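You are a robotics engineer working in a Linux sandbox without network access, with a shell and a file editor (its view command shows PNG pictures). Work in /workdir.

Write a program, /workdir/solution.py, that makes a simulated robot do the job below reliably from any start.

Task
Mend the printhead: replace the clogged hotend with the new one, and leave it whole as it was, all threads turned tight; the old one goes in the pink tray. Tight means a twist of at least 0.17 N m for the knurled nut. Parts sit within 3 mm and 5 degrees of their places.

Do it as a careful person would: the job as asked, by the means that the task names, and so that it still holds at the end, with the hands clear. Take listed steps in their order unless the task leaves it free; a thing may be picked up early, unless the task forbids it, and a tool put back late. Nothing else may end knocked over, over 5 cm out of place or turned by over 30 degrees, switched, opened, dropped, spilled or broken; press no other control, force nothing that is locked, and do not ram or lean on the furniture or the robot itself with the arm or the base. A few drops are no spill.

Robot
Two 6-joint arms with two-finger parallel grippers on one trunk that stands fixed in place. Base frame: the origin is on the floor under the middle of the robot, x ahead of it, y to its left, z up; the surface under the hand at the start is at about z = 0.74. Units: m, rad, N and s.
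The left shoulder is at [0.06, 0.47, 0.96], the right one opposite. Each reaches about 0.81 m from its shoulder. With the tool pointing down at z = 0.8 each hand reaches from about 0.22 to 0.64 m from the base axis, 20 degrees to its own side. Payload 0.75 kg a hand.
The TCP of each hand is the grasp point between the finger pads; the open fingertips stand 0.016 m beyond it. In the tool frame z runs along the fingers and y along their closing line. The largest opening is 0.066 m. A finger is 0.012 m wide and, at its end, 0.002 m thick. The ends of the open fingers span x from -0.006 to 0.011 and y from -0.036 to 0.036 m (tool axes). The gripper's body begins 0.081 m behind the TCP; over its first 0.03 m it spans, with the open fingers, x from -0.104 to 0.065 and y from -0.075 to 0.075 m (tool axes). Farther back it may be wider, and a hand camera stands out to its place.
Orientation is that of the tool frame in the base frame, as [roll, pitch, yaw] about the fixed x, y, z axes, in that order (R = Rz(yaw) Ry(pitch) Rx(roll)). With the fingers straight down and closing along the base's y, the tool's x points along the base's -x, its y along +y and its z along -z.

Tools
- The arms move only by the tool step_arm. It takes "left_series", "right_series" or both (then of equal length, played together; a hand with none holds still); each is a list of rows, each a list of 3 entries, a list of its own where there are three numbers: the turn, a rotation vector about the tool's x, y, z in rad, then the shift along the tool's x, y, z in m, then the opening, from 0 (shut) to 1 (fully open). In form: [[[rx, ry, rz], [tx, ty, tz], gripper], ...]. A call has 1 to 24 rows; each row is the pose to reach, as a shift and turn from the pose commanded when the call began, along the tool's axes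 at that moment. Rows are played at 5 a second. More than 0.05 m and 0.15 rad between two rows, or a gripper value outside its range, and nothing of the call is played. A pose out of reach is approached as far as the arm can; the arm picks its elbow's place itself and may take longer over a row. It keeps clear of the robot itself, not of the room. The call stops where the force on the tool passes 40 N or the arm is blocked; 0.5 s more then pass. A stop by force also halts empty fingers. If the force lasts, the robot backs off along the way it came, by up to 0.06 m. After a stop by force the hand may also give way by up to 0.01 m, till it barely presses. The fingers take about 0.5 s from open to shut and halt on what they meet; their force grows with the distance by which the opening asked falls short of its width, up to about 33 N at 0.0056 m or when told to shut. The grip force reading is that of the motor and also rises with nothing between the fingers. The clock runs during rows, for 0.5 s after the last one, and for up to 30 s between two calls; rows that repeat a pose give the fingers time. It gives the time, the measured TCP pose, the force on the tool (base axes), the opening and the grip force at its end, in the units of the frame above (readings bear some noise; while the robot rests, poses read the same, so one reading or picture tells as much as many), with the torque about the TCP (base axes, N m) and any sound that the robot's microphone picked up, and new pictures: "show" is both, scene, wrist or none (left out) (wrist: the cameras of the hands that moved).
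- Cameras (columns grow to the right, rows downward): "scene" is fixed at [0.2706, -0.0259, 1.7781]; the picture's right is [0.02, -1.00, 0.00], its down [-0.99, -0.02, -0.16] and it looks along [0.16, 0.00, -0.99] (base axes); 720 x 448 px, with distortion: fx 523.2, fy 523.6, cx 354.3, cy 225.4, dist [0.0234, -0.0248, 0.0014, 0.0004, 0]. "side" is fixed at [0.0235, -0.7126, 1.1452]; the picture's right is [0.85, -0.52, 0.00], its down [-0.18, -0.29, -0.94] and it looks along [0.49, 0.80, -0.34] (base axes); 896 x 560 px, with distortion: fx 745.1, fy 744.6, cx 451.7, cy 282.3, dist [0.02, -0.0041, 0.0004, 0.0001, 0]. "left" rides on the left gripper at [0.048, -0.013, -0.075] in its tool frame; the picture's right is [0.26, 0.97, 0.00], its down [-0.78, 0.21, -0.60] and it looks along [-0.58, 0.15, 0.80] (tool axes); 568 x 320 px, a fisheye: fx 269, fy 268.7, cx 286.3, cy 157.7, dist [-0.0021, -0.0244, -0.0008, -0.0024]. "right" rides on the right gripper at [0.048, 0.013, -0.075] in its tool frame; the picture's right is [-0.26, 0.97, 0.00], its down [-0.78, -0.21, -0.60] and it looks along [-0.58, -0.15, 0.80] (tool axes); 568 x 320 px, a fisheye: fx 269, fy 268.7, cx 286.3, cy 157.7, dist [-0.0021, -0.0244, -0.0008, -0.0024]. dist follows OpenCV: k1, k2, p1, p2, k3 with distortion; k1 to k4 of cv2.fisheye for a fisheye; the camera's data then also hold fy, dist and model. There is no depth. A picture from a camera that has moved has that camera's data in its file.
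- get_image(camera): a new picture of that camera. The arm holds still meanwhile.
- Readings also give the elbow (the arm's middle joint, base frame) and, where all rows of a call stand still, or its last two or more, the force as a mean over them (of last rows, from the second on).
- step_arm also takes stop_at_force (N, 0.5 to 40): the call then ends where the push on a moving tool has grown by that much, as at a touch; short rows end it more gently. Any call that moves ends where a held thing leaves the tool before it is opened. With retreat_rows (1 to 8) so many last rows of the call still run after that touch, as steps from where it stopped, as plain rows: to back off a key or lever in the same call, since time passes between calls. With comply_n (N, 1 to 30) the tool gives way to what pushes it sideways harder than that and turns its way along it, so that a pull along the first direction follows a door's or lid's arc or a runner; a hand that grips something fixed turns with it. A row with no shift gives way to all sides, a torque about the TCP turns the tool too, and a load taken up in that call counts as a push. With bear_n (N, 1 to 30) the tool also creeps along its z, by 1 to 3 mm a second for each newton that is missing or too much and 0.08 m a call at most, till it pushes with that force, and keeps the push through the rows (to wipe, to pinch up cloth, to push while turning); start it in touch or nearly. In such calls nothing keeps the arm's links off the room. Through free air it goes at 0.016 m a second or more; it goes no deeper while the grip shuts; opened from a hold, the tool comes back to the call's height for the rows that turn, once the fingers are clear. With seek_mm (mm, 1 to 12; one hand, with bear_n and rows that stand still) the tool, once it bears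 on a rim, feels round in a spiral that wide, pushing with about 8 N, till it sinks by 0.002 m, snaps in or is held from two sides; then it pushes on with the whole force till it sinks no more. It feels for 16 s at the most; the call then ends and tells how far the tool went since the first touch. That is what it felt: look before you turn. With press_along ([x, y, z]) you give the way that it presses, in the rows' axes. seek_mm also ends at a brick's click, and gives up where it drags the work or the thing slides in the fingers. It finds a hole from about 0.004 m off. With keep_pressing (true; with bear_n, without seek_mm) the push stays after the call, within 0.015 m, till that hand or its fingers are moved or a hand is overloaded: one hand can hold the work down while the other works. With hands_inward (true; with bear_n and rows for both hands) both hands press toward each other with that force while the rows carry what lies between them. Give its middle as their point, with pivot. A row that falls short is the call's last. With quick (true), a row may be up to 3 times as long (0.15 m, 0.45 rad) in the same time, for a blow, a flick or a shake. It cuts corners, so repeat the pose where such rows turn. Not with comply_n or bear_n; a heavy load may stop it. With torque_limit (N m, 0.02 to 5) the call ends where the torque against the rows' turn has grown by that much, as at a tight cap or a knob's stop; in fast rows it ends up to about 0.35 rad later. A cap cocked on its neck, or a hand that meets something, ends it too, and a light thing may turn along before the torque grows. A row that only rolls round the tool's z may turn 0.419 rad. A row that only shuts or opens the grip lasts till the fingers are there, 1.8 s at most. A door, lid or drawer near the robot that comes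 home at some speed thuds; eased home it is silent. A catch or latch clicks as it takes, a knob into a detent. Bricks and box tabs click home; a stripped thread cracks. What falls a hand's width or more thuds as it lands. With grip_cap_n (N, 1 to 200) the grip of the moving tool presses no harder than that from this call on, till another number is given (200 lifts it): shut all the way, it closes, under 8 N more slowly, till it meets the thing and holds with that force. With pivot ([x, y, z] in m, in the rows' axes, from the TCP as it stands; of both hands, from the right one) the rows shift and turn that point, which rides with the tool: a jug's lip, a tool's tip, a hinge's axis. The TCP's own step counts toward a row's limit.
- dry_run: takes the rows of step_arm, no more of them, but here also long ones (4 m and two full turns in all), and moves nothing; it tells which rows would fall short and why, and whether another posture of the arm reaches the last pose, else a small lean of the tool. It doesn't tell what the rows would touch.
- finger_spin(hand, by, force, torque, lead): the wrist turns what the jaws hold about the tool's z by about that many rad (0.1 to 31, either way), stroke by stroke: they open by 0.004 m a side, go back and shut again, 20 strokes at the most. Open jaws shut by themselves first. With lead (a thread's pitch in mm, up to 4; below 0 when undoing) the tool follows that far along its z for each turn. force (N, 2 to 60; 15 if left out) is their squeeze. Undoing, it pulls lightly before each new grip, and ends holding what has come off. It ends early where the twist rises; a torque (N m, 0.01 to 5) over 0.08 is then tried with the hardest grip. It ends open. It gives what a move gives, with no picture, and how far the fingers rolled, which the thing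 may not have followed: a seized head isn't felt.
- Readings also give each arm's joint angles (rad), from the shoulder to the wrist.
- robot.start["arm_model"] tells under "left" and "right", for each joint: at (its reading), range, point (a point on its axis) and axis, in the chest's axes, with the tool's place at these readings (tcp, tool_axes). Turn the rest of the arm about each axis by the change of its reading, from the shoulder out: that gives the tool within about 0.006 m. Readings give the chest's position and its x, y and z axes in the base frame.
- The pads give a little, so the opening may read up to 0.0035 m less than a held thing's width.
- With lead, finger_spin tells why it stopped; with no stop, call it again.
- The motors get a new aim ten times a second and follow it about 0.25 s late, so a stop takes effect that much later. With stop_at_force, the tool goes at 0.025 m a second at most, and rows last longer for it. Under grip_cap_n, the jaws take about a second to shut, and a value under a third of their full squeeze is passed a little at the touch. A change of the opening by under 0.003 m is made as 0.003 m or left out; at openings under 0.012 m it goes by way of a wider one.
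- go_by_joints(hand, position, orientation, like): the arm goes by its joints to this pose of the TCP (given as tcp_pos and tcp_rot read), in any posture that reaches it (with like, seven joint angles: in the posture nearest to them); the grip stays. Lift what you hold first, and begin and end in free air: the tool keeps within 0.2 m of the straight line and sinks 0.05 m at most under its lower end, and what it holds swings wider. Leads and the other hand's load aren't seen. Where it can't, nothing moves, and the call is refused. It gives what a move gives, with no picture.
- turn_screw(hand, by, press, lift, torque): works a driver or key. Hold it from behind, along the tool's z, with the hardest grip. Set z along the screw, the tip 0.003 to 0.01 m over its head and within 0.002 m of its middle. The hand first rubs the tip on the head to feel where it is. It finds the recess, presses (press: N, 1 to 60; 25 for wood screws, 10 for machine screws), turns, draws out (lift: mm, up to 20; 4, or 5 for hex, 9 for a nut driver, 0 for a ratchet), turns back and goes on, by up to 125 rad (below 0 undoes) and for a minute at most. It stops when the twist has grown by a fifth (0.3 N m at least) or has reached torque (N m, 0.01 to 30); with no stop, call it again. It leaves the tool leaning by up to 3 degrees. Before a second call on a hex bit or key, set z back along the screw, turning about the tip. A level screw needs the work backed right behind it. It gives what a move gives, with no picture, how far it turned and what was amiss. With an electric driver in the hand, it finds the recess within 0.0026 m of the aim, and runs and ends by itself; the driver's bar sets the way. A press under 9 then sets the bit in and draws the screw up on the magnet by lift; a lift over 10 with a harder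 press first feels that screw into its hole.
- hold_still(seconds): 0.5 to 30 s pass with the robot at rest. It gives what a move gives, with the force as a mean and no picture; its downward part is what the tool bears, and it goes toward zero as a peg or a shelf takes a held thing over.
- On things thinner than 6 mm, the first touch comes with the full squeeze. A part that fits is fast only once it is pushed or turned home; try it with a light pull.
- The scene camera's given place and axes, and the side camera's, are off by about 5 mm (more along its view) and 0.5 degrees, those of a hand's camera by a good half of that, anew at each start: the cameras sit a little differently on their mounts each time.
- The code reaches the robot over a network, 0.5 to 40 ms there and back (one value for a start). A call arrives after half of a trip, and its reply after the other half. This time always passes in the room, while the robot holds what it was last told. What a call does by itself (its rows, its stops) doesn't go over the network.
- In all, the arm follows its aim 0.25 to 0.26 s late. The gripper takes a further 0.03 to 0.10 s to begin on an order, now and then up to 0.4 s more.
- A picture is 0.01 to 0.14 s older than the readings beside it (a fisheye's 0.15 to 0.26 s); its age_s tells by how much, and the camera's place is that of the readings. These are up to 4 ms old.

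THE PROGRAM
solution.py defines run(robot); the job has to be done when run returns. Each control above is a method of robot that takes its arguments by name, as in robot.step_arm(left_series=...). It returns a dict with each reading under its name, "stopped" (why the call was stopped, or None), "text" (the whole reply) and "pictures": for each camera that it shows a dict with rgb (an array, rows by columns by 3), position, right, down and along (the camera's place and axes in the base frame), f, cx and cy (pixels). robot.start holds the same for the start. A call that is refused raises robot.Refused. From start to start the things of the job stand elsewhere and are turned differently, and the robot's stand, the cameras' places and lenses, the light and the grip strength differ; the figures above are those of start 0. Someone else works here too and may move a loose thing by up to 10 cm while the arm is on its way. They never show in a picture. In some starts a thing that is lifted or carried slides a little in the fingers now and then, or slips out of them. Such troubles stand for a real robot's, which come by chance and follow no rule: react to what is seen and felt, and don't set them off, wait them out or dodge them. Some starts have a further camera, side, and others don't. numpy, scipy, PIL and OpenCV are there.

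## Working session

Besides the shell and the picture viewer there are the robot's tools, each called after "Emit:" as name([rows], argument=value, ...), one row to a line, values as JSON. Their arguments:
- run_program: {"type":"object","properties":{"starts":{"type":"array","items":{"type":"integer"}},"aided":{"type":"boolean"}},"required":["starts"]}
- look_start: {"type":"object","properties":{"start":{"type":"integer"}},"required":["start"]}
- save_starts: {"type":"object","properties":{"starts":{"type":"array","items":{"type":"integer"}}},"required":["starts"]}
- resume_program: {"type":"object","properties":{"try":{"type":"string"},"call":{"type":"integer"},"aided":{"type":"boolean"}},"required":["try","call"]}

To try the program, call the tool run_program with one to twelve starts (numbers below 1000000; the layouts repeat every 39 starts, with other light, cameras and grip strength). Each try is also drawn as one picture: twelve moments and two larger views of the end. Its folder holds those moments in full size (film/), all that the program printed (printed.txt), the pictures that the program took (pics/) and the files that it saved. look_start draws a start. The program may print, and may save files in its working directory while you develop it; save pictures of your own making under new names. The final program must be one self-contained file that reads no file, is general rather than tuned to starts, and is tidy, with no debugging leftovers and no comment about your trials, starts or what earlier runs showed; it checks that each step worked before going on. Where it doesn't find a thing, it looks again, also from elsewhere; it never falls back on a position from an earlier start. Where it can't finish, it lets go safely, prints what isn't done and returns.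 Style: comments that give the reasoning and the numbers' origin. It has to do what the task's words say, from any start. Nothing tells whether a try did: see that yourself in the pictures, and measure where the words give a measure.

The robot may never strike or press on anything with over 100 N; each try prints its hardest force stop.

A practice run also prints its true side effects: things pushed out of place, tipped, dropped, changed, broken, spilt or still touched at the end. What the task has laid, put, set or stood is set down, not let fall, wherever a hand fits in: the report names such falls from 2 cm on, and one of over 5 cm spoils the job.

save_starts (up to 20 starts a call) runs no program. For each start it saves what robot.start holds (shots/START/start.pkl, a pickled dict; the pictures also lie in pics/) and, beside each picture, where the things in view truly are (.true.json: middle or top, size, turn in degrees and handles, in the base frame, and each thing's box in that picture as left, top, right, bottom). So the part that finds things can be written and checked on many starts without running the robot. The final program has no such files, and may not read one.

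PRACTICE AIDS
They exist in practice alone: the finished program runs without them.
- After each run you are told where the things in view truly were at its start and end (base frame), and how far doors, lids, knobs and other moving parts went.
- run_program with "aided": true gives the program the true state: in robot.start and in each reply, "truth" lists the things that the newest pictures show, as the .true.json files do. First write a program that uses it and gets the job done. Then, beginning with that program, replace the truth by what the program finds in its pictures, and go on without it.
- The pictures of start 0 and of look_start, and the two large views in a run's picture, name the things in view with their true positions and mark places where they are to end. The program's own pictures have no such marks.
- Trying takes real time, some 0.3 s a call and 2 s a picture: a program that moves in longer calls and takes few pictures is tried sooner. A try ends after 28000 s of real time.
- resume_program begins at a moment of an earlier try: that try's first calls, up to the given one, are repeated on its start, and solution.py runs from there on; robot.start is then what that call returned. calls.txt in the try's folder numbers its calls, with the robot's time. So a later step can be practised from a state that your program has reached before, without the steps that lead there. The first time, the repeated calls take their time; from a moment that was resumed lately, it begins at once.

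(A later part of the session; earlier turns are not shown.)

```bash
cd /workdir/dev; cat world.py
```

```text
# ---------------------------------------------------------------- what is where

class Trouble(Exception):
    """A step didn't work out; it may be tried again."""


def lying(shift, turn):
    """Doubt in the pose of a thing that lies flat."""
    return np.array([shift, shift, 0, 0, 0, turn])


def loose(shift, turn):
    return np.repeat([shift, turn], 3)


def hold(at, yaw, lean=0., off=3.3):
    """Tool pose with the fingertips at a point; their middle lies 3.3 mm off the tool's axis."""
    return pose(at) @ upright(rad(yaw)) @ pose(rv=(0, rad(lean), 0)) @ pose((-off, 0, -TIP))


class Thing:
    """A rigid thing. It lies on the board, or rides with its holder: a hand, or the head."""

    def __init__(self, name, shape, seat=None, entry=0., width=0., gape=0., holds=()):
        """A part has a seat on the head, meets its guides `entry` above it, and is gripped across
        `width`, with the fingers coming open to `gape`, in one of the tool poses `holds`."""
        self.name, self.shape, self.seat, self.entry = name, shape, seat, entry
        self.width, self.gape, self.holds = width, gape, holds
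        self.holder, self.local = None, None
        self.rests, self.astray = [np.eye(4)], lying(10, .12)
        self.low, self.high = shape.corners.min(0), shape.corners.max(0)

    @property
    def T(self):
        return self.local if self.holder is None else self.holder.T @ self.local

    @T.setter
    def T(self, T):
        self.local = T if self.holder is None else inv(self.holder.T) @ T

    def hand_to(self, holder):
        T = self.T
        self.holder = holder
        self.T = T

    def corners(self, T=None):
        return apply(self.T if T is None else T, np.array(list(product(*zip(self.low, self.high)))))


class Eye:
    """A camera whose true pose is its read pose and an error, which its pictures reveal."""

    def __init__(self, robot, name, read, doubt):
        self.robot, self.name, self.read = robot, name, read
        self.mount = np.eye(4)
        self.shift, self.turn = np.zeros(3), np.eye(3)
        self.cov = np.diag(np.repeat(doubt, 3) ** 2)
        self.gain = np.ones(3)

    @property
    def T(self):
        T = pose(self.read[:3, 3] + self.shift)
        T[:3, :3] = self.turn @ self.read[:3, :3]
        return T

    @property
    def camera(self):
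        return self.T @ self.mount

    def as_read(self, T):
        R = pose(T[:3, 3] - self.shift)
        R[:3, :3] = self.turn.T @ T[:3, :3]
        return R

    def correct(self, error):
        self.shift = self.shift + error[:3]
        self.turn = Rot.from_rotvec(error[3:]).as_matrix() @ self.turn

    def picture(self):
        return Picture(self.robot.get_image(camera=self.name)['pictures'][self.name])


class Hand(Arm, Eye):
    """An arm with its camera, moved in the terms of what the cameras see."""

    def __init__(self, robot, side):
        Arm.__init__(self, robot, side)
        Eye.__init__(self, robot, side, self.read, (8., .07))
        self.load, self.last = None, self.read.copy()
        self.find_mount(Picture(robot.start['pictures'][side]))

    def find_mount(self, pic):
        """The camera sits up to some 9 mm off its given place: the fingers in its picture tell where."""
        T = inv(pic.read) @ self.read
        backdrop = Shape([box(-900, 900, -900, 900, 200, 210, STEEL, edges=False)])
        fingers = finger_shape(round(self.opening, 1))
        edges = Edges(pic, [(fingers, T), (backdrop, T)], 0, 100)
        shifts = np.mgrid[-5:5.1, -5:5.1, -10.5:11:1.5].reshape(3, -1).T
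        px = pic.project(apply(T, edges.X)[None] + shifts[:, None])
        out = 3 * np.sign(edges.after - edges.before)[:, :1] * edges.across
        contrast = np.clip((pic.colours(px + out) - pic.colours(px - out)).mean(2), 0, 50).mean(1)
        first = pose(shifts[contrast.argmax()]) @ T
        fit = align(pic, [(fingers, first), (backdrop, T)], 0, np.repeat([2., .003], 3), reaches=(6, 4, 3, 2, 2), about=inv(T))
        self.mount = inv(fit.T if fit.share > .4 else T)

    def picture(self):
        # The error of a hand's readings drifts with its posture, by a few mm and about a degree
        # over the board, and a little with the load on its joints.
        way, angle = norm(twist(inv(self.last) @ self.read).reshape(2, 3), axis=1)
        self.cov = self.cov + np.diag(np.repeat([.5 + .015 * way + .7 * angle, .005 + 6e-5 * way + .004 * angle], 3) ** 2)
        self.last = self.read.copy()
        return Eye.picture(self)

    def stretch(self, T):
        return norm(apply(self.as_read(T), self.wrist) - self.shoulder)

    def strain(self, T):
        """0 for a pose that the arm takes with ease, 1 at the limit of its reach or of a joint."""
        if self.stretch(T) > 604:
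            return 2. + (self.stretch(T) - 604) / 20
        q = self.roll_to(self.as_read(T))[1]
        room = np.minimum(q - self.limits[:, 0], self.limits[:, 1] - q).min()
        return max(0., (self.stretch(T) - REACH) / 20, 1 - (room - rad(4)) / rad(12))

    def check(self, done):
        if self.load is not None and self.opening < self.width - 4:
            self.load.hand_to(None)
            name, self.load = self.load.name, None
            raise Trouble('the %s slipped out of the fingers' % name)
        if not done:
            raise Trouble('the %s arm was stopped (%s)' % (self.side, self.reply['stopped'] or 'out of reach'))

    def go(self, T, opening=None, step=30., free=True):
        goal = self.as_read(T)
        self.check(self.follow(self.line(self.read, goal, step, self.roll_to(goal)[0]), opening, free))

    def miss(self, T, at=(0, 0, TIP)):
        """What the tool's point `at` lacks to where T puts it, and the turn that is lacking (base axes)."""
        return np.r_[apply(T, at) - apply(self.T, at), Rot.from_matrix(T[:3, :3] @ self.T[:3, :3].T).as_rotvec()]

    def settle(self, T, within, at=(0, 0, TIP), height=1.5, tries=8):
        """Creep till the point `at` is so many mm from its aim, sideways and in height."""
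        weights = np.array([1, 1, within / height, .2, .2, .25])
        for _ in range(tries):
            miss = self.miss(T, at)
            if norm(miss * np.repeat([1, 200], 3) * weights) < 1.3 * within and norm(miss[:2]) < within:
                return True
            self.check(self.nudge(miss, self.read[:3, :3] @ np.asarray(at, float), weights))
        return False

    def set_fingers(self, opening):
        self.check(self.send([self.command], opening))

    def take(self, thing, width):
        self.set_fingers(0)
        # The pads give, so the opening may read up to 3.5 mm less than the width.
        if not width - 4 < self.opening < width + 2.5:
            raise Trouble('the fingers closed to %.0f mm on the %s' % (self.opening, thing.name))
        self.load, self.width = thing, self.opening
        thing.hand_to(self)

    def release(self, opening, holder=None):
        if self.load is not None:
            self.load.hand_to(holder)
        self.load = None
        self.set_fingers(opening)


def tint(colours):
    """Hue (two numbers) and brightness against the bare board's; glare and shade leave the hue alone."""
    a, b = np.sqrt(colours + 10), np.sqrt(np.array(GREY_BLUE) + 10.)
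    hue = (unit(a) - unit(b)) @ np.array([[5, -5, 0], [3, 3, -6.]]).T
    return np.dstack([hue, 2.5 * np.log(norm(a, axis=-1) / norm(b))])


class World:
    """The things of the job, kept up to date by fitting their shapes to the pictures."""

    def __init__(self, robot):
        self.left, self.right = Hand(robot, 'left'), Hand(robot, 'right')
        self.overhead = Eye(robot, 'scene', Picture(robot.start['pictures']['scene']).read, (6., .01))
        self.board, self.tray = Thing('board', board_shape()), Thing('tray', tray_shape())
        self.head = Thing('printhead', head_shape())
        # The cover is taken with the hand leaning away from the other one, which holds the head down.
        self.cover = Thing('cover', cover_shape(), flat(0, 0, 29), 6.7, 42.6, 60, [hold((12, 0, 33.5), 180, 25), hold((0, 0, 33.5), 0)])
        self.duct = Thing('fan duct', duct_shape(), flat(0, -43, 44), 12.3, 29.6, 42, [hold((0, 0, 7.5), a) for a in (180, 0)])
        self.bar = Thing('clamp bar', bar_shape(), flat(0, 0, 44), 20, 18, 32, [hold((0, 0, 3), a) for a in (180, 0)])
        # A nut is held on the tool's axis, to be turned about it.
        round_holds = [hold((0, 0, 4), a, off=0) for a in range(0, 360, 30)]
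        self.nuts = [Thing(name, nut_shape(), flat(34 * i, 0, 53), 11, 24.4, 36, round_holds)
                     for name, i in zip(('left nut', 'right nut'), SIDES)]
        # The fingertips stay above the pocket's rim, and between the studs.
        by_heatsink = (flat(0, 0, 28), 5.3, 21.8, 29, [hold((0, -4, 8), a, lean) for lean in (0, 15, -15, 28, -28) for a in (90, 270)])
        goo = [rod(1, -34, 4.5, 14.4, 14.6, GOO, edges=False)]
        self.old = Thing('clogged hotend', hotend_shape(SOOT, CHAR, SOOT, SOOT, goo), *by_heatsink)
        self.new = Thing('new hotend', hotend_shape(SILVER, DARK, BLUE, BRASS), *by_heatsink)
        self.new.astray = np.array([4, 4, 3, .15, .15, .12])
        self.parts = [self.cover, self.duct, *self.nuts, self.bar, self.old]
        self.head.T = flat(0, 0, -1000)
        for part in self.parts:
            part.holder, part.local = self.head, part.seat
        self.things = [self.board, self.tray, self.head, self.new] + self.parts

    def placed(self):
        return [t for t in self.things if t.local is not None]

    def scene(self, eye, things):
        view = inv(eye.camera)
        hands = [(finger_shape(round(h.opening, 1)), view @ h.T) for h in (self.left, self.right)]
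        return [(t.shape, view @ t.T) for t in things] + hands

    def picture(self, eye):
        """A new picture, with its brightness and colour cast evened out on the bare board."""
        pic = eye.picture()
        if self.board.local is not None:
            px = np.mgrid[10:pic.w:12, 10:pic.h:12].reshape(2, -1).T
            px = px[pic.inside(px)]
            bare = (cast(self.scene(eye, self.placed()), pic.rays(px))[1] == GREY_BLUE).all(1)
            seen = pic.colours(px[None])[0][bare]
            seen = seen[(norm(unit(seen + 1) - unit(np.array(GREY_BLUE)), axis=1) < .09) & (seen[:, 1] > 85)]
            if len(seen) > 25:
                eye.gain = GREY_BLUE / np.median(seen, 0)
        pic.smooth *= eye.gain.astype(np.float32)
        return pic

    def fit(self, eye, pic, thing, doubt):
        """Fit a thing to a picture. Gives the fit, and how to share its news between camera and thing."""
        middle = pose(apply(thing.T, thing.shape.centre))
        lever = np.eye(6) * (thing.holder is not eye)
        lever[:3, 3:] = np.cross(lever[:3, :3], eye.T[:3, 3] - middle[:3, 3])
        cov = lever @ eye.cov @ lever.T + np.diag(doubt ** 2)
        px = 3 * np.sqrt(cov[0, 0] + cov[1, 1]) * pic.f[0] / norm(middle[:3, 3] - eye.camera[:3, 3])
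        others = [t for t in self.placed() if t is not thing]
        fit = align(pic, self.scene(eye, [thing] + others), 0, cov, about=inv(thing.T) @ middle,
                    reaches=[r for r in (18, 12, 8) if r < px] + [5, 3, 2, 2])
        fit.gain = eye.cov @ lever.T @ inv(cov)
        fit.news = twist(inv(middle) @ eye.camera @ fit.T @ inv(thing.T) @ middle)
        fit.learnt = cov - fit.cov
        return fit

    @staticmethod
    def accept(eye, thing, fit, doubt):
        eye.correct(-fit.gain @ fit.news)
        eye.cov = eye.cov - fit.gain @ fit.learnt @ fit.gain.T
        middle = pose(apply(thing.T, thing.shape.centre))
        change = twist(inv(middle) @ eye.camera @ fit.T @ inv(thing.T) @ middle)
        thing.T = middle @ untwist(change * (doubt > 0)) @ inv(middle) @ thing.T

    def observe(self, eye, pic, thing, doubt, share=.4, count=25):
        """Update a thing and the camera from a picture, if enough of the thing's edges are there."""
        fit = self.fit(eye, pic, thing, doubt)
        seen = fit.share >= share and fit.count >= count
        if seen:
            self.accept(eye, thing, fit, doubt)
        return seen

    def line_up(self, eye, pic, at):
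        """Shift and turn the camera's pose till the colours about a place fall roughly where the picture has them."""
        px = np.mgrid[4:pic.w:7, 4:pic.h:7].reshape(2, -1).T
        rays, scene = pic.rays(px[pic.inside(px)]), self.scene(eye, self.placed())
        depth, colour, _ = cast(scene[:-2], rays)
        X = apply(eye.camera, rays * np.minimum(depth, 9999)[:, None])
        near = norm(X - at, axis=1) < 125
        X, want = X[near], tint(colour[near][None])
        fingers = np.zeros((pic.h, pic.w), np.uint8)
        for shape, T in scene[-2:]:
            for solid in shape.solids:
                if apply(T, solid.corners)[:, 2].min() > -30 and norm(T[:3, 3]) < 100:
                    cv2.fillConvexPoly(fingers, cv2.convexHull(pic.project(apply(T, solid.corners)).astype(np.int32)), 1)
        moves = [pose(at) @ flat(x, y, 0, rad(a)) @ pose(-at) for x, y, a in product(range(-44, 45, 4), range(-44, 45, 4), (-6, -2, 2, 6))]
        px = np.array([pic.project(apply(inv(D @ eye.camera), X)) for D in moves])
        valid = pic.inside(px) & (cv2.remap(fingers, *px.astype(np.float32).transpose(2, 0, 1), cv2.INTER_NEAREST) == 0)
        wrong = np.minimum(np.sum((tint(pic.colours(px)) - want) ** 2, 2), .5)
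        T = moves[np.argmin(np.sum(wrong * valid, 1) / np.maximum(valid.sum(1), 1) + .02 * ~valid.any(1))] @ eye.T
        eye.correct(np.r_[T[:3, 3] - eye.T[:3, 3], twist(T @ inv(eye.T))[3:]])

    def guesses(self, eye, pic, thing, rest, near, radius, floor=0.):
        """Likely poses of a thing in its rest pose `rest` about a place, by its colours as seen from above."""
        riders = [t for t in self.things if t.holder is thing]
        model = [(thing.shape, rest)] + [(t.shape, rest @ t.local) for t in riders]
        middle = apply(rest, thing.shape.centre)
        cell = max(thing.shape.radius / 30, radius / 170, 1.)
        n = int(thing.shape.radius / cell) + 5
        above = pose((middle[0], middle[1], 1500), (np.pi, 0, 0))
        grid = np.mgrid[-n:n + 1, -n:n + 1].T.reshape(-1, 2) * (cell, -cell)
        rays = unit(np.c_[grid, np.full(len(grid), 1500.)])
        depth, colour, _ = cast([(s, inv(above) @ T) for s, T in model], rays)
        solid = np.isfinite(depth).reshape(2 * n + 1, -1)
        height = np.where(solid, (1500 - depth * rays[:, 2]).reshape(solid.shape), 0)
        colour = np.where(solid[..., None], colour.reshape(solid.shape + (3,)), GREY_BLUE)
        pattern = tint(cv2.GaussianBlur(colour.astype(np.float32), (0, 0), 1.2))
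        level = np.where(cv2.dilate(solid.astype(np.uint8), np.ones((9, 9))), np.round(height / 22), -1)

        m = int(radius / cell) + n
        xy = np.mgrid[-m:m + 1, -m:m + 1].T * cell + near[:2]
        known = self.scene(eye, [t for t in self.placed() if t is not thing and t not in riders])
        yaws = np.arange(0, 360, 10)
        misfit = np.zeros((len(yaws),) + xy.shape[:2], np.float32)
        for layer in (level == k for k in np.unique(level[level >= 0])):
            # The picture, drawn on the level of this layer; what other things cover counts as bare.
            X = apply(inv(eye.camera), np.dstack([xy, np.full(xy.shape[:2], BOARD_TOP + floor + height[layer].mean())]))
            px, coarse = pic.project(X), X[1::3, 1::3]
            behind = cast(known, unit(coarse.reshape(-1, 3)))[1].reshape(coarse.shape)
            covered = (np.isfinite(behind) & (behind != GREY_BLUE)).any(2).astype(np.uint8)
            blind = cv2.resize(covered, X.shape[:2], interpolation=cv2.INTER_NEAREST).astype(bool) | ~pic.inside(px)
            seen = tint(pic.colours(px)) * ~blind[..., None]
            seen = np.dstack([-2 * seen, np.sum(seen ** 2, 2)]).astype(np.float32)
            kernels = (np.dstack([pattern, np.ones(solid.shape)]) * layer[..., None]).astype(np.float32)
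            for i, yaw in enumerate(yaws):
                turned = cv2.warpAffine(kernels, cv2.getRotationMatrix2D((n, n), -float(yaw), 1), solid.shape)
                misfit[i] += sum(cv2.filter2D(seen[..., c], -1, turned[..., c]) for c in range(4))
        # 0 for a perfect match, 1 for the bare board.
        misfit = 1 + misfit / np.sum(pattern ** 2)
        misfit[:, norm(xy - near[:2], axis=2) > radius] = 9
        found = []
        for yaw, table in zip(yaws, misfit):
            k = np.unravel_index(table.argmin(), table.shape)
            if table[k] < min(misfit.min() + .15, .86):
                found.append(flat(*xy[k], BOARD_TOP + floor, rad(yaw)) @ flat(*-middle[:2]) @ rest)
        return found

    def search(self, eye, pic, thing, near, radius, share=.42):
        """Find a thing that lies somewhere about a place: guess by colours, decide by edges."""
        before = thing.local
        others = [t for t in self.placed() if t is not thing]
        fits = []
        for rest in thing.rests:
            ranked = []
            for T in self.guesses(eye, pic, thing, rest, near, radius):
                thing.T = T
                scene = self.scene(eye, [thing] + others)
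                weight = Edges(pic, scene, 0, 250).search(scene[0][1], 2)[1]
                ranked.append((weight.sum() / (len(weight) + 20), T))
            for _, T in sorted(ranked, key=lambda r: -r[0])[:3]:
                thing.T = T
                fits.append((self.fit(eye, pic, thing, thing.astray), T))
        fits = [(fit, T) for fit, T in fits if fit.share >= share and fit.count >= 25]
        thing.local = before
        if fits:
            fit, thing.T = max(fits, key=lambda f: f[0].count * f[0].share ** 2)
            self.accept(eye, thing, fit, thing.astray)
        return bool(fits)

    def clearance(self, T, opening, obstacles):
        """The least gap between a gripper at T and obstacles, given as (shape, pose)."""
        gaps = []
        for shape in (finger_shape(opening), GRIPPER_BODY):
            corners = apply(T, shape.corners)
            # The leaflet stands behind the board, 45 mm or more from its edge.
            gaps.append(195 - apply(inv(self.board.T), corners)[:, 1].max())
            for other, place in obstacles:
                gaps.append(other.distance(apply(inv(place), corners)).min())
                gaps.append(shape.distance(apply(inv(T) @ place, other.points[::3])).min())
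        return min(gaps)

    def obstacles(self, *but):
        return [(t.shape, t.T) for t in self.placed() if t not in but]
```

```bash
cd /workdir/dev; cat job.py
```

```text
# ---------------------------------------------------------------- the job

class Job(World):

    # ------------------------------------------------------------ looking

    def rest(self, hand):
        """Out of the overhead camera's view and of the other hand's way, high above the board's end."""
        self.travel(hand, pose((330, 480 if hand is self.left else -480, 1000)) @ upright(0))

    def look(self, hand, thing=None, doubt=None):
        """Take the hand's bearings from the head or the board, check what it holds, then look at a thing."""
        pic = self.picture(hand)
        near = norm((hand.T - self.head.T)[:2, 3]) < 150
        self.head_seen = near and self.observe(hand, pic, self.head, lying(1.5, .015), count=60)
        if not self.head_seen:
            self.observe(hand, pic, self.board, lying(3, .01), count=60)
        if hand.load is not None:
            self.load_seen = self.observe(hand, pic, hand.load, loose(1.2, .03))
        if thing is not None:
            return self.observe(hand, pic, thing, doubt) or self.search(hand, pic, thing, thing.T[:3, 3], 130)

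    def view(self, hand, at, height):
        """A pose within reach, about so high above the board, from which the hand's camera looks down on a place."""
        toward = unit((hand.shoulder - at) * (1, 1, 0))
        facing = np.arctan2(toward[1], toward[0])
        for lean in (0, 10, 20, 30, 40):
            # The camera is on the shoulder's side and looks outward past the fingertips, 22 degrees
            # off the tool's axis; leaning toward the shoulder brings the wrist nearer still.
            ahead = (height + 75) * np.tan(rad(22)) - 48
            T = flat(at[0], at[1], BOARD_TOP) @ upright(facing + np.pi) @ pose(rv=(0, -rad(lean), 0)) @ pose((ahead, 0, -height))
            if hand.stretch(T) < REACH - 10:
                break
        return T

    def survey(self):
        for hand in (self.left, self.right):
            self.rest(hand)
        eye = self.overhead
        if not self.search(eye, self.picture(eye), self.head, np.array([450, 100]), 350):
            raise Trouble('the printhead was not found')
        self.board.T = self.head.T
        pic = self.picture(eye)
        # From here on the board's place in this picture is the reference for all else.
        eye.cov = np.diag([0, 0, 6, .003, .003, 0]) ** 2
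        if not self.observe(eye, pic, self.board, lying(10, .03)):
            raise Trouble('the board was not found')
        eye.cov = np.diag(loose(1, .001)) ** 2
        self.observe(eye, pic, self.head, lying(8, .1))
        for thing in (self.tray, self.new):
            if not self.search(eye, pic, thing, self.board.T[:3, 3], 380, share=.25):
                raise Trouble('the %s was not found' % thing.name)

    def take_bearings(self, hand):
        """A hand's readings and the overhead camera disagree by up to 3 cm: the head shows by how much."""
        self.travel(hand, self.view(hand, self.head.T[:3, 3], 165), WIDEST)
        pic = self.picture(hand)
        self.line_up(hand, pic, self.head.T[:3, 3])
        hand.cov = np.diag(loose(6, .06)) ** 2
        if not self.observe(hand, pic, self.head, lying(1.5, .015), count=60):
            raise Trouble('the %s camera does not find the printhead' % hand.side)

    # ------------------------------------------------------------ moving

    def travel(self, hand, goal, opening=None):
        """Up, across above everything on the way, and down to the goal."""
        start = hand.T
        carried = np.vstack([[(0, -35, TIP), (0, 35, TIP)]] + ([hand.load.corners(hand.load.local)] if hand.load else []))
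        hang = max(-(carried @ T[2, :3]).min() for T in (start, goal))
        a, way = start[:2, 3], (goal - start)[:2, 3]
        top = BOARD_TOP + 8
        for thing in self.placed():
            if thing is not hand.load and thing is not self.board:
                X = apply(thing.T, thing.shape.points[::4])
                beside = X[:, :2] - a - np.clip((X[:, :2] - a) @ way / (way @ way + 1e-9), 0, 1)[:, None] * way
                top = np.max(X[norm(beside, axis=1) < norm(carried[:, :2], axis=1).max() + 15, 2], initial=top)
        level = top + hang + (14 if hand.load else 25)
        if start[2, 3] < level - 3:
            hand.go(raised(start, level - start[2, 3]))
        if goal[2, 3] < level - 3:
            hand.go(raised(goal, level - goal[2, 3]), opening)
        hand.go(goal, opening)

    def best_hold(self, hand, thing, goal=None):
        """The grip that the arm reaches, here and at the goal, and that leaves the fingers room."""
        def cost(rank, grip):
            T = thing.T @ grip
            strain = max(hand.strain(T), 0 if goal is None else hand.strain(goal @ grip))
            if thing.holder is None:
                strain += max(0, 2.5 - self.clearance(T, thing.gape + 4, self.obstacles(thing))) / 3
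            if thing in self.nuts:
                # Any way round will do: let the camera look toward the head.
                return strain + .1 * T[:3, 0] @ unit(self.head.T[:3, 3] - thing.T[:3, 3])
            return strain + .06 * rank
        return thing.holds[np.argmin([cost(*h) for h in enumerate(thing.holds)])]

    def see(self, hand, thing):
        """Look at a thing near the fingers; it must be there."""
        if thing.holder is self.head:
            self.look(hand)
            if not self.head_seen:
                raise Trouble('the printhead is not where it was')
        elif not self.look(hand, thing, thing.astray * .4):
            raise Trouble('the %s is not where it was' % thing.name)

    def pick(self, hand, thing, goal=None):
        gape = thing.gape + (4 if thing.holder is None else 0)
        depth = thing.high[2] - apply(thing.holds[0], (0, 0, TIP))[2]
        for _ in range(3):
            grip = self.best_hold(hand, thing, goal)
            aim = thing.T @ grip @ pose((0, 0, -depth - 35))
            self.travel(hand, aim, gape)
            self.see(hand, thing)
            off = hand.miss(thing.T @ self.best_hold(hand, thing, goal) @ pose((0, 0, -depth - 35)))
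            if norm(off[:3]) < 20 and (norm(off[3:]) < .5 or thing in self.nuts):
                break
        else:
            raise Trouble('the %s keeps moving' % thing.name)
        for back in (depth + 6, 0):
            hand.go(thing.T @ grip @ pose((0, 0, -back)), step=12)
            self.see(hand, thing)
            hand.settle(thing.T @ grip @ pose((0, 0, -back)), 1., tries=4)
        hand.take(thing, thing.width)

    def lift(self, hand, height):
        """Straight up, slowly, off the guides; then see how the thing sits in the fingers."""
        hand.go(raised(hand.T, height), step=5, free=False)
        self.look(hand)

    def put(self, hand, T):
        """Set what the hand holds down at the pose T."""
        thing = hand.load
        self.travel(hand, raised(T, 22) @ inv(thing.local))
        self.look(hand)
        hand.go(raised(T, -1.5) @ inv(thing.local), step=8, free=False)
        hand.release(thing.gape + 4)
        thing.T = T @ flat(*twist(inv(T) @ thing.T)[:2])
        hand.go(raised(hand.T, thing.high[2] + 12))
        self.see(hand, thing)

    def free_places(self, thing, turns):
        """Poses on the board for a thing, with how much room each lacks for it and for the fingers."""
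        taken, wanted = [], []
        for other in self.placed():
            if other is self.board:
                boxes = [(other.T, (x - a, y - b), (x + a, y + b), 14) for x, y, a, b, _ in RIBS]
            elif other is thing or other.holder is not None:
                continue
            else:
                gap = 45 if other is self.new else 35 if self.cover in (thing, other) else 27
                boxes = [(T, other.low, other.high, gap) for T in [other.T] + [self.work_place] * (other is self.head)]
            for T, low, high, gap in boxes:
                points = list(product(*(np.linspace(a, b, int((b - a) / 10) + 2) for a, b in zip(low[:2], high[:2])), [0]))
                taken.append(apply(inv(self.board.T) @ T, points)[:, :2])
                wanted.append(np.full(len(points), gap))
        taken, wanted = np.vstack(taken), np.concatenate(wanted)
        middles = np.mgrid[-350:351:10, -130:91:10].reshape(2, -1).T
        half = (thing.high - thing.low)[:2] / 2
        for turn in turns:
            R = flat(0, 0, 0, turn)[:2, :2]
            gaps = norm(np.maximum(np.abs((taken @ R)[None] - (middles @ R)[:, None]) - half, 0), axis=2)
            lack = np.maximum((wanted - gaps).max(1), 0)
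            on_board = (np.abs(middles) + np.abs(R) @ half < (362, 142)).all(1)
            for xy, short in zip(middles[on_board], lack[on_board]):
                yield self.board.T @ flat(*xy, 0, turn) @ flat(*-thing.shape.centre[:2]), short

    def park(self, thing):
        """Set a part aside on the board, near the head and within easy reach."""
        hand = self.left

        def cost(place):
            T, lack = place
            tool = T @ inv(thing.local)
            return (lack + max(0, hand.stretch(tool) - REACH + 15) + .03 * norm((T - self.head.T)[:2, 3])
                    + 2 * abs(yaw_of(inv(thing.T) @ T)))
        turn = yaw_of(inv(self.board.T) @ thing.T)
        places = sorted(self.free_places(thing, turn + rad([0, 90, -90])), key=cost)
        self.put(hand, next(T for T, _ in places if hand.strain(T @ inv(thing.local)) < .3))

    def take_off(self, thing):
        self.pick(self.left, thing)
        self.lift(self.left, thing.entry + 12)
        self.park(thing)

    def insert(self, thing, home=0.):
        """Bring the held part down over its guides till it is `home` above its seat."""
        hand = self.left

        def aim(height, aside=(0, 0)):
            return self.head.T @ pose((*aside, height)) @ thing.seat @ inv(thing.local)

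        def height():
            return (inv(thing.seat) @ inv(self.head.T) @ thing.T)[2, 3]

        def look():
            self.look(hand)
            if not (self.head_seen and self.load_seen):
                raise Trouble('the %s or its seat is not seen well enough' % thing.name)
        self.travel(hand, aim(thing.entry + 22))
        look()
        for attempt in range(7):
            # After two straight tries, feel round the aim.
            aside = (attempt > 1) * .9 * np.array([np.cos(2.5 * attempt), np.sin(2.5 * attempt)])
            hand.go(aim(thing.entry + 3, aside), step=8)
            look()
            hand.settle(aim(thing.entry + 2.5, aside), .5, thing.local[:3, 3], height=1.)
            hand.go(aim(max(thing.entry - 5, home - 1.5), aside), step=2.5, free=False)
            note('insert', attempt, height(), twist(inv(thing.seat) @ inv(self.head.T) @ thing.T))
            if height() < thing.entry - 2.5:
                break
        else:
            raise Trouble('the %s does not go into its place' % thing.name)
        hand.go(aim(home - 2), step=4, free=False)
        look()
        note('inserted', height(), twist(inv(thing.seat) @ inv(self.head.T) @ thing.T))

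    def seated(self, thing, home=0.):
        """See from above whether a part that was let go sits in its place."""
        hand = self.left
        hand.go(raised(hand.T, thing.high[2] + 8), step=12)
        pic = self.picture(hand)
        seen = self.observe(hand, pic, self.head, lying(1.5, .015), count=60) and self.observe(hand, pic, thing, loose(1.5, .04))
        off = twist(inv(raised(thing.seat, home)) @ thing.local)
        note('seated', thing.name, seen, off)
        if thing in self.nuts:
            off[5] = 0
        return seen and norm(off[:3]) < 2.8 and norm(off[3:]) < rad(5)

    def put_on(self, thing):
        self.pick(self.left, thing, self.head.T @ thing.seat)
        self.lift(self.left, 15)
        self.insert(thing)
        self.left.release(thing.gape, self.head)
        if not self.seated(thing):
            raise Trouble('the %s does not sit in its place' % thing.name)
        thing.local = thing.seat

    # ------------------------------------------------------------ the cover

    def hold_head_down(self):
        """The cover's snaps hold more than the head weighs: press on its block with the shut right hand."""
        hand, spot = self.right, self.head.T @ pose((49, -38, 28))
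        pulling = [(shape, raised(self.cover.T, z) @ self.cover.holds[0]) for z in (0, 30)
                   for shape in (finger_shape(self.cover.gape), GRIPPER_BODY)]

        def stance(bearing, lean, roll):
            return pose(rv=(0, 0, rad(bearing))) @ pose(rv=(0, rad(lean), 0)) @ upright(np.pi - rad(roll)) @ pose((-3.3, 0, -TIP))

        def cost(angles):
            T = spot @ stance(*angles)
            gap = self.clearance(T, 0., self.obstacles(self.head) + pulling)
            return hand.strain(T) + max(0, 12 - gap) / 8 + angles[1] / 100
        angles = min(product((-30, -45, -60, -75), (38, 45, 52, 60), (-90, -45, 0)), key=cost)
        note('stance', angles, cost(angles))
        for back, up in ((30, 45), (0, 18), (0, 5)):
            T = self.head.T @ pose((49, -38, 28 + up)) @ stance(*angles) @ pose((0, 0, -back))
            if back:
                self.travel(hand, T, 0)
            else:
                hand.go(T, step=12)
            self.see(hand, self.old)
        T = self.head.T @ pose((49, -38, 28)) @ stance(*angles)
        hand.settle(raised(T, 4), 1.2)
        hand.go(raised(T, -3), step=3, free=False)
        for force in (10, 22):
            hand.check(hand.push((0, 0, -force), (3.3, 0, TIP)))

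    def withdraw_right(self):
        hand = self.right
        hand.go(raised(hand.T @ pose((0, 0, -15)), 15), step=8, free=False)
        hand.go(hand.T @ pose((0, 0, -90)))
        self.rest(hand)

    def cover_off(self):
        hand, cover = self.left, self.cover
        self.take_bearings(hand)
        self.travel(hand, self.view(hand, apply(self.head.T, (-190, 0, 0)), 190))
        self.take_bearings(self.right)
        self.hold_head_down()
        self.pick(hand, cover)
        before = hand.T[2, 3]
        for force in range(6, 33, 3):
            hand.check(hand.push((0, 0, force), (3.3, 0, TIP)))
            if hand.T[2, 3] > before + 7:
                break
        else:
            raise Trouble('the cover does not come off')
        self.lift(hand, max(before + 28 - hand.T[2, 3], 1))
        self.withdraw_right()
        self.plan_work_place()
        self.park(cover)

    def cover_on(self):
        hand, cover = self.left, self.cover
        self.pick(hand, cover, self.head.T @ cover.seat)
        self.lift(hand, 15)
        self.insert(cover)
        for force in (8, 14, 20, 26, 30):
            hand.check(hand.push((0, 0, -force), (3.3, 0, TIP)))
            self.look(hand)
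            note('press', force, hand.reply['left_ft_force'], twist(inv(cover.seat) @ inv(self.head.T) @ cover.T))
        hand.go(hand.T, free=False)
        hand.release(cover.gape, self.head)
        if not self.seated(cover):
            raise Trouble('the cover does not sit in its place')
        cover.local = cover.seat

    # ------------------------------------------------------------ the nuts

    def plan_work_place(self):
        """Where the head has to stand for the left hand to be upright over both nuts: 45 mm nearer at most."""
        self.first_place = self.head.T
        over = max(self.left.stretch(self.head.T @ nut.seat @ nut.holds[0]) for nut in self.nuts) - REACH
        toward = unit((self.left.shoulder - self.head.T[:3, 3]) * (1, 1, 0))
        self.work_place = pose(toward * (min(over + 3, 45) if over > 4 else 0)) @ self.head.T

    def slide_head(self, place):
        """Draw the head along the board by its bar, while the nuts clamp that."""
        hand, bar = self.left, self.bar
        for _ in range(3):
            if norm((place - self.head.T)[:2, 3]) < 7 and abs(yaw_of(inv(place) @ self.head.T)) < rad(4):
                return
            self.pick(hand, bar, place @ bar.seat)
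            hand.release(0, self.head)
            grip = inv(self.head.T) @ hand.T
            hand.go(place @ grip, step=5, free=False)
            self.head.T = self.head.T @ flat(*twist(inv(self.head.T) @ hand.T @ inv(grip))[[0, 1, 2, 5]] * (1, 1, 0, 1))
            bar.local = bar.seat
            hand.go(hand.T, free=False)
            hand.release(bar.gape)
            hand.go(raised(hand.T, 30), step=12)
            self.observe(hand, self.picture(hand), self.head, lying(4, .05))

    def nut_height(self, nut):
        return nut.local[2, 3] - nut.seat[2, 3]

    def regrip(self, nut, sense):
        """Wind the open hand to where a stroke of this sense begins, see how high the nut is, and grip it."""
        hand = self.left

        def aim(up=0.):
            T = raised(nut.T, up) @ nut.holds[0]
            return T @ flat(0, 0, 0, yaw_of(inv(T) @ hand.T))
        arriving = norm(hand.miss(aim())[:3]) > 6
        if arriving:
            self.travel(hand, nut.T @ self.best_hold(hand, nut) @ pose((0, 0, -30)), nut.gape)
            self.see(hand, nut)
            hand.go(aim(), step=10)
        hand.check(hand.roll(hand.q[5] - sense * STROKE / 2))
        nut.local = raised(nut.seat, self.nut_height(nut))
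        pic = self.picture(hand)
        self.observe(hand, pic, self.head, lying(1.5, .015), count=60)
        if not self.observe(hand, pic, nut, np.array([.6, .6, .6, 0, 0, 0])):
            raise Trouble('the %s is not seen on its stud' % nut.name)
        note('nut', nut.local[:3, 3], 'head yaw', deg(yaw_of(inv(self.work_place) @ self.head.T)))
        hand.settle(aim(), .6, tries=6)
        hand.take(nut, nut.width)
        nut.hand_to(self.head)

    def let_go_of(self, nut):
        self.left.release(nut.gape, self.head)

    def unscrew(self, nut):
        hand = self.left
        strokes = int(np.ceil((THREAD + .4) / PITCH * 2 * np.pi / STROKE))
        for stroke in range(strokes):
            self.regrip(nut, -1)
            if stroke == 0:
                hand.check(hand.roll(-rad(24), rad(3)))
            hand.check(hand.roll(hand.q[5] - STROKE / 2))
            nut.local = raised(nut.seat, min(self.nut_height(nut) + PITCH * STROKE / 2 / np.pi, THREAD + .5))
            if stroke < strokes - 1:
                self.let_go_of(nut)
        nut.hand_to(hand)
        self.lift(hand, 18)
        self.park(nut)

    def screw_on(self, nut):
        hand = self.left
        self.pick(hand, nut, self.head.T @ nut.seat)
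        self.lift(hand, 15)
        self.insert(nut, THREAD + .5)
        self.let_go_of(nut)
        nut.local = raised(nut.seat, THREAD + .5)
        for stroke in range(12):
            self.regrip(nut, 1)
            hand.check(hand.push((0, 0, -3), (0, 0, TIP)))
            if self.nut_height(nut) > 1.7:
                hand.check(hand.roll(STROKE))
            else:
                while hand.q[5] > -STROKE / 2:
                    if not hand.roll(rad(46), rad(2), torque_limit=.1):
                        break
                    note('slow', deg(hand.q[5]), deg(hand.lead()[5]), hand.reply['left_wrist_torque'])
                if hand.reply['stopped']:
                    for i in range(12):
                        hand.roll(rad(2))
                        note('tight', deg(hand.q[5]), deg(hand.lead()[5]), hand.reply['left_wrist_torque'])
                        if abs(hand.reply['left_wrist_torque'][2]) > .42:
                            break
                    self.let_go_of(nut)
                    nut.local = nut.seat
                    self.seated(nut)
                    return
            nut.local = raised(nut.seat, max(self.nut_height(nut) - PITCH * STROKE / 2 / np.pi, 0))
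            self.let_go_of(nut)
        raise Trouble('the %s does not come tight' % nut.name)

    # ------------------------------------------------------------ the hotends

    def old_out(self):
        """The tray is beyond the left hand's reach: lay the clogged hotend where the right one can take it."""
        left, right, old = self.left, self.right, self.old
        self.pick(left, old)
        self.lift(left, 25)
        toward = right.shoulder - self.board.T[:3, 3]
        turn = np.arctan2(toward[1], toward[0]) - yaw_of(self.board.T) + np.pi / 2

        def cost(place):
            T, lack = place
            return (lack + max(0, left.stretch(T @ inv(old.local)) - REACH + 5)
                    + min(max(0, right.stretch(T @ grip) - REACH + 10) + rank // 2 for rank, grip in enumerate(old.holds)))
        places = [p for p in self.free_places(old, turn + rad([0, 180, 90, -90])) if p[1] < 10 and left.stretch(p[0] @ inv(old.local)) < REACH + 10]
        self.put(left, next(T for T, _ in sorted(places, key=cost) if left.strain(T @ inv(old.local)) < .5))
        self.travel(left, self.view(left, apply(self.board.T, (-200, 0, 0)), 150))

    def old_to_tray(self):
        hand, old = self.right, self.old
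        self.pick(hand, old)
        self.lift(hand, 25)
        self.travel(hand, self.view(hand, self.tray.T[:3, 3], 110))
        self.see(hand, self.tray)
        middle = flat(*-old.shape.centre[:2])
        places = [self.tray.T @ flat(0, 0, 4, rad(a)) @ middle for a in range(0, 360, 30)]
        T = min(places, key=lambda T: hand.strain(T @ inv(old.local)) + .05 * abs(yaw_of(inv(old.T) @ T)))
        self.put(hand, T)
        self.rest(hand)

    def new_in(self):
        self.travel(self.left, self.view(self.left, apply(self.new.T, self.new.shape.centre), 70), WIDEST)
        self.look(self.left)
        if not self.search(self.left, self.picture(self.left), self.new, self.new.T[:3, 3], 130):
            raise Trouble('the new hotend is not where it was')
        self.put_on(self.new)

    def steps(self):
        return [('find the things', self.survey),
                ('take the cover off', self.cover_off),
                ('take the fan duct off', lambda: self.take_off(self.duct)),
                ('draw the head within reach', lambda: self.slide_head(self.work_place)),
                *[('undo the %s' % nut.name, lambda nut=nut: self.unscrew(nut)) for nut in self.nuts],
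                ('take the clamp bar off', lambda: self.take_off(self.bar)),
                ('take the clogged hotend out', self.old_out),
                ('lay the clogged hotend in the tray', self.old_to_tray),
                ('put the new hotend in', self.new_in),
                ('put the clamp bar on', lambda: self.put_on(self.bar)),
                *[('tighten the %s' % nut.name, lambda nut=nut: self.screw_on(nut)) for nut in self.nuts],
                ('slide the head back', lambda: self.slide_head(self.first_place)),
                ('put the fan duct on', lambda: self.put_on(self.duct)),
                ('put the cover on', self.cover_on),
                ('clear the hands', lambda: self.rest(self.left))]


STROKE = rad(316)


def run(robot):
    job = Job(robot)
    for what, step in job.steps():
        step()
```

```bash
cd /workdir/dev; cat dbg.py sv.py util.py; ls ../runs; ls ../runs/019*; cat ../runs/019*/printed.txt | tail -60
```

```text
# ---- development wrapper
import pickle, traceback, sys, glob, time, zlib
np.set_printoptions(precision=1, suppress=True, linewidth=200)
class Rec:
    def __init__(s, robot):
        s.r = robot; s.start = robot.start; s.Refused = robot.Refused; s.n = 0; s.truth = None
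    def __getattr__(s, name):
        if name.startswith('__'): raise AttributeError(name)
        def f(**k):
            d = getattr(s.r, name)(**k); s.n += 1
            if name == 'get_image': s.truth = d.get('truth'); s.pic = d['pictures']
            else: s.t = d['t']
            ex = [l for l in d['text'].split('\n') if not l.startswith(('left_', 'right_', 't:', 'chest', 'left joints', 'right joints', 'taken'))]
            if ex and name != 'get_image': print('   [%d]' % s.n, ' | '.join(ex))
            return d
        return f
ROB = None; VIEWS = []
def note(*a):
    print('  %d' % ROB.n, *[('%.2f' % x if isinstance(x, (float, np.floating)) else x * ([1, 1, 1, 57.3, 57.3, 57.3] if len(x) == 6 else 1) if isinstance(x, np.ndarray) else x) for x in a])
_fit = World.fit
def fit(s, eye, pic, thing, doubt):
    f = _fit(s, eye, pic, thing, doubt)
    print('    %d %s %s %.2f %d' % (ROB.n, eye.name[0], thing.name, f.share, f.count), f.news * [1, 1, 1, 57.3, 57.3, 57.3]) if VERBOSE or f.share < .5 else None
    return f
World.fit = fit
_pic = World.picture
def picture(s, eye):
    flush(s)
    pic = _pic(s, eye); s._last = (ROB.n, eye, ROB.pic[eye.name], eye.gain.copy(), eye.read.copy(), {t.name: t.T for t in s.placed()}, eye.camera)
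    return pic
def flush(s):
    l = s.__dict__.pop('_last', None)
    if l:
        n, eye, d, gain, read, before, cam0 = l; d = dict(d); d['rgb'] = cv2.imencode('.jpg', d['rgb'], [1, 93])[1]
        VIEWS.append(dict(n=n, eye=eye.name, pic=d, gain=gain, camera=eye.camera, things={t.name: t.T for t in s.placed()}, before=before, cam0=cam0,
                          hands=[(h.opening, h.T) for h in (s.left, s.right)], truth=ROB.truth, mount=eye.mount, cov=eye.cov))
World.picture = picture
_rows = Arm.play_rows
def play_rows(s, rows, **k):
    flush(JOB); return _rows(s, rows, **k)
Arm.play_rows = play_rows
_settle = Hand.settle
def settle(s, T, within, at=(0, 0, TIP), **k):
    n = ROB.n; m = s.miss(T, at); ok = _settle(s, T, within, at, **k)
    if VERBOSE or not ok: note('settle', ROB.n - n, ok, m, s.miss(T, at))
    return ok
Hand.settle = settle
def freeze(job):
    ids = {id(o): k for k, o in [('L', job.left), ('R', job.right), ('O', job.overhead)] + [(t.name, t) for t in job.things]}
    ok = (np.ndarray, float, int, bool, type(None), dict, np.floating, np.bool_)
    fz = lambda o, keys=None: {k: ('ref', ids[id(v)]) if id(v) in ids else v for k, v in o.__dict__.items() if (id(v) in ids or isinstance(v, ok)) and (keys is None or k in keys) and k != '_last'}
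    return dict(job=fz(job), **{k: fz(o) for k, o in [('L', job.left), ('R', job.right), ('O', job.overhead)]}, **{t.name: fz(t, STATE) for t in job.things})
STATE = ('holder', 'local', 'turned', 'done', 'height')
def thaw(job, st):
    obj = dict(job=job, L=job.left, R=job.right, O=job.overhead, **{t.name: t for t in job.things})
    for k, d in st.items():
        for a, v in d.items(): setattr(obj[k], a, obj[v[1]] if isinstance(v, tuple) else v)
def compare(job):
    if not ROB.truth: return
    b = [t for t in ROB.truth if t['name'] == 'printhead']
    if not b: return
    H = flat(*np.array(b[0]['centre'][:2]) * 1e3, 749, rad(b[0]['yaw'])) @ flat(0, -5)
    print('   truth', '; '.join('%s %s %.0f/%.0f' % (t['name'], apply(inv(H), np.array(t['centre']) * 1e3), t['yaw'] - b[0]['yaw'], t['tilt']) for t in ROB.truth if 'centre' in t and t['name'] not in ('printhead', 'print head leaflet')))
def run(robot):
    global ROB, JOB
    ROB = Rec(robot); first = 0
    if RESUME:
        ROB.n, first, st, ROB.start = pickle.load(open(glob.glob('/workdir/runs/%03d_*/state%02d.pkl' % RESUME)[0], 'rb'))
    JOB = job = Job(ROB)
    if RESUME: thaw(job, st)
    start = {k: v for k, v in ROB.start.items()}
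    try:
        if EXPERIMENT: return EXPERIMENT(job)
        for i, (what, step) in list(enumerate(job.steps()))[first:]:
            flush(job); pickle.dump((ROB.n, i, freeze(job), start), open('state%02d.pkl' % i, 'wb'))
            print('== %d call %d t %.0f cpu %.0f: %s' % (i, ROB.n, getattr(ROB, 't', 0) if 't' in ROB.__dict__ else 0, time.process_time(), what))
            (job.attempt(step) if hasattr(job, 'attempt') else step()); compare(job)
            if i == LAST: break
        print('== finished')
    except Exception:
        traceback.print_exc(file=sys.stdout)
        if hasattr(job, 'give_up'): job.give_up()
    finally:
        flush(job); pickle.dump(VIEWS, open('views.pkl', 'wb'))
VERBOSE = True; RESUME = None; LAST = 99; EXPERIMENT = None
# show views of a run: sv.py RUN "[calls]" scale cols [nodraw]
import sys,pickle,json,glob,time
for f in ('geom','track','models','arm','world'):exec(open('/workdir/dev/%s.py'%f).read())
exec('def loadlog'+open('/workdir/dev/util.py').read().split('def loadlog')[1].split('from scipy.optimize')[0])
np.set_printoptions(precision=2,suppress=True,linewidth=200)
class Fake:
    def __init__(s,n):s.start=pickle.load(open('/workdir/shots/%d/start.pkl'%n,'rb'))
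W=World(Fake(8));TH={t.name:t for t in W.things}
def views(r):return pickle.load(open(glob.glob('/workdir/runs/%03d_*/views.pkl'%r)[0],'rb'))
def load(v):
    d=dict(v['pic']);d['rgb']=cv2.imdecode(d['rgb'],1);pic=Picture(d);pic.smooth*=v['gain'].astype(np.float32)
    C=inv(v['camera']);names=list(v['things']);return pic,[(TH[n].shape,C@v['things'][n]) for n in names]+[(finger_shape(round(o,1)),C@T) for o,T in v['hands']],names
if __name__=='__main__' and sys.argv[0].endswith('sv.py'):
    V=views(int(sys.argv[1]));sel=eval(sys.argv[2]);s=float(sys.argv[3]);ims=[]
    for n in sel:
        v=min(V,key=lambda v:abs(v['n']-n));pic,scene,names=load(v)
        im=draw(pic,scene,s,[] if len(sys.argv)>5 else range(len(names)));im=cv2.resize(im,(int(568*s),int(320*s)));cv2.putText(im,'%d'%v['n'],(2,14),0,.5,(0,255,255),1);ims.append(im)
    sheet(ims,int(sys.argv[4]))
import sys,pickle,json,glob,time
sys.path.insert(0,'/workdir/dev')
for f in ('geom','track'):exec(open('/workdir/dev/%s.py'%f).read())
np.set_printoptions(precision=2,suppress=True,linewidth=200)
def loadlog(r):return pickle.load(open(glob.glob('/workdir/runs/%03d_*/log.pkl'%r)[0],'rb'))
def tcp(d,side='left'):
    T=pose(np.array(d[side+'_tcp_pos'])*1e3);T[:3,:3]=Rot.from_euler('xyz',d[side+'_tcp_rot']).as_matrix();return T
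def truehead(s):
    for t in json.load(open('/workdir/shots/%d/pics/000_scene.true.json'%s))['things']:
        if t['name']=='print head kit board':return flat(t['centre'][0]*1e3,t['centre'][1]*1e3,749,rad(t['yaw']))
def draw(pic,scene,s=2,which=None,crop=None,all=False):
    im=cv2.resize(pic.rgb[:,:,::-1],None,fx=s,fy=s,interpolation=cv2.INTER_CUBIC)
    for i in (range(len(scene)) if which is None else which):
        if not len(scene[i][0].points):continue
        if all:
            X=apply(scene[i][1],scene[i][0].points);k=cast(scene,unit(X))[0]>norm(X,axis=1)-.5;px=pic.project(X[k]);w=np.ones(len(px));f=px
        else:
            e=Edges(pic,scene,i);px=pic.project(apply(scene[i][1],e.X));f,w=e.search(scene[i][1],2)
        for p,q,ww in zip(px,f,w):
            cv2.circle(im,tuple(np.round(((p+.5)*s-.5)*8).astype(int)),7,(0,255,0) if ww>.2 and norm(p-q)<1.2 else (255,0,255),-1,cv2.LINE_AA,3)
    if crop:im=im[int(crop[1]*s):int(crop[3]*s),int(crop[0]*s):int(crop[2]*s)]
    return im
def sheet(l,n,out='/workdir/v/a.png'):
    l=list(l)+[np.zeros_like(l[0])]*(-len(l)%n)
    cv2.imwrite(out,np.vstack([np.hstack(l[i:i+n]) for i in range(0,len(l),n)]))
from scipy.optimize import least_squares
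def bundle(build,P,free,views,reaches=(6,4,3,2),verbose=True,psig=3.):
    """build(P)->{name:solids}; views: list of dict(pic, poses={key:T}, items=[(name,key,offset or None)], extra=[(shape,T or key)])"""
    P=dict(P);P00=dict(P)
    for reach in reaches:
        sh={k:Shape(v,getattr(build,'spacing',{}).get(k,1.5)) for k,v in build(P).items()};dX={k:[] for k in sh}
        for f in free:
            Q=dict(P);Q[f]+=.05;b=build(Q)
            for k in sh:dX[k].append((Shape(b[k],counts=sh[k].counts).points-sh[k].points)/.05)
        dX={k:np.array(v).reshape(len(free),len(sh[k].points),3) for k,v in dX.items()}
        Hs=np.eye(len(free))/psig**2;g=np.array([P00[f]-P[f] for f in free])/psig**2;back=[];res=[]
        for v in views:
            pic=v['pic'];keys=list(v['poses']);nk=6*len(keys)
            scene=[(sh[n],v['poses'][k]) for n,k in v['items']]+[(s,v['poses'][T] if isinstance(T,str) else T) for s,T in v.get('extra',[])]
            Js=[];ms=[];ws=[]
            for i,(n,k) in enumerate(v['items']):
                T=scene[i][1];e=Edges(pic,scene,i,3000)
                if not len(e.X):continue
                found,w=e.search(T,reach);X=apply(T,e.X);px=pic.project(X)
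                sl=np.stack([np.sum((pic.project(X+.05*T[:3,j])-px)*e.across,1) for j in range(3)],1)/.05
                Jp=np.zeros((len(X),nk));o=6*keys.index(k);Jp[:,o:o+6]=np.hstack([sl,np.cross(e.X,sl)])
                Js.append(np.hstack([Jp,np.einsum('fnk,nk->nf',dX[n][:,e.k],sl)]));m=np.sum((found-px)*e.across,1);ms.append(m)
                ws.append(w/(1+(m/(reach*.45))**2)**2);res.append(m[w>.2])
            J=np.vstack(Js);m=np.concatenate(ms);w=np.concatenate(ws)
            A=J.T@(J*w[:,None]);b=J.T@(w*m);A[:nk,:nk]+=np.diag(np.tile([1/25]*3+[1/.05**2]*3,len(keys)))
            Ai=inv(A[:nk,:nk]);Hs+=A[nk:,nk:]-A[nk:,:nk]@Ai@A[:nk,nk:];g+=b[nk:]-A[nk:,:nk]@Ai@b[:nk];back.append((Ai,A[:nk,nk:],b[:nk],keys))
        dp=np.linalg.solve(Hs,g) if free else np.zeros(0)
        for f,x in zip(free,dp):P[f]+=x
        for v,(Ai,B,b,keys) in zip(views,back):
            x=Ai@(b-B@dp)
            for i,k in enumerate(keys):v['poses'][k]=v['poses'][k]@untwist(x[6*i:6*i+6])
        res=np.concatenate(res)
        if verbose:print('reach',reach,'n',len(res),'med',np.median(np.abs(res)))
    if verbose and free:print(', '.join('%s=%.2f(%.2f)'%(f,P[f],s) for f,s in zip(free,np.sqrt(np.diag(inv(Hs))))))
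    return P
003_start0
004_start8
005_start8
006_start8
007_start8
008_start8
009_start8
010_start8
011_start8
012_start8
013_start8
014_start8
015_start8
016_start8
017_start8
018_start8
019_start8
calls.txt
film
film.png
pics
printed.txt
solution.py
state00.pkl
state01.pkl
views.pkl
== 0 call 0 t 0 cpu 0: find the things
    3 s printhead 0.85 417 [-1.5  0.7  0.5  0.   0.1  0.7]
    4 s board 0.95 1158 [-2.2 -1.4 -0.4 -0.1 -0.1 -0.1]
    4 s printhead 0.90 863 [-3.8  1.9  0.3  0.  -0.  -0.1]
    4 s tray 0.97 397 [-2.   2.   0.2 -0.  -0.   0.5]
    4 s tray 0.97 397 [-2.   2.   0.2 -0.  -0.   0.5]
    4 s tray 0.61 241 [-4.2  4.6 -0.   0.   0.   0.6]
    4 s new hotend 0.62 341 [ 0.6 -1.4  0.1  2.7 -1.2  1.3]
    4 s new hotend 0.63 324 [ 0.3 -0.5  0.3  4.5 -4.3  6.6]
    4 s new hotend 0.59 312 [ 0.6 -2.3  0.   3.4  0.9 -4.2]
   truth new hotend [-107.6  -87.1    8. ] -12/0; fan duct [  0.2 -43.   52. ] 0/0; head cover [-0.1  0.  53. ] 0/0; clogged hotend [ -0.4 -18.   36. ] 0/0; print head kit board [-0.1  0.  -1. ] 0/0; scrap tray [270.6 -79.7  10. ] 0/0
== 1 call 4 t 6 cpu 7: take the cover off
    6 l printhead 0.79 625 [-1.1  1.2 -1.1  2.1 -0.1 -0.9]
    9 r printhead 0.54 185 [ 1.6  2.4 -3.7 -1.7 -2.7  2.7]
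  9 stance (-45, 52, -45) 0.52
    12 r printhead 0.41 125 [-5.9  4.   1.9  0.3  0.4  0.4]
    14 r printhead 0.31 107 [-2.8 -1.2  2.4 -0.2 -1.1 -0.3]
    14 r board 1.00 102 [ 0.5 -6.2  7.1 -1.1 -0.8 -1. ]
Traceback (most recent call last):
  File "solution.py", line 1500, in run
    (job.attempt(step) if hasattr(job, 'attempt') else step()); compare(job)
                                                       ~~~~^^
  File "solution.py", line 1230, in cover_off
    self.hold_head_down()
    ~~~~~~~~~~~~~~~~~~~^^
  File "solution.py", line 1212, in hold_head_down
    self.see(hand, self.old)
    ~~~~~~~~^^^^^^^^^^^^^^^^
  File "solution.py", line 1053, in see
    raise Trouble('the printhead is not where it was')
<run_path>.Trouble: the printhead is not where it was
```

```bash
cd /workdir; python3 dev/sv.py 19 "[6,9,12,14]" 1.3 2
```

```text
(no output)
```

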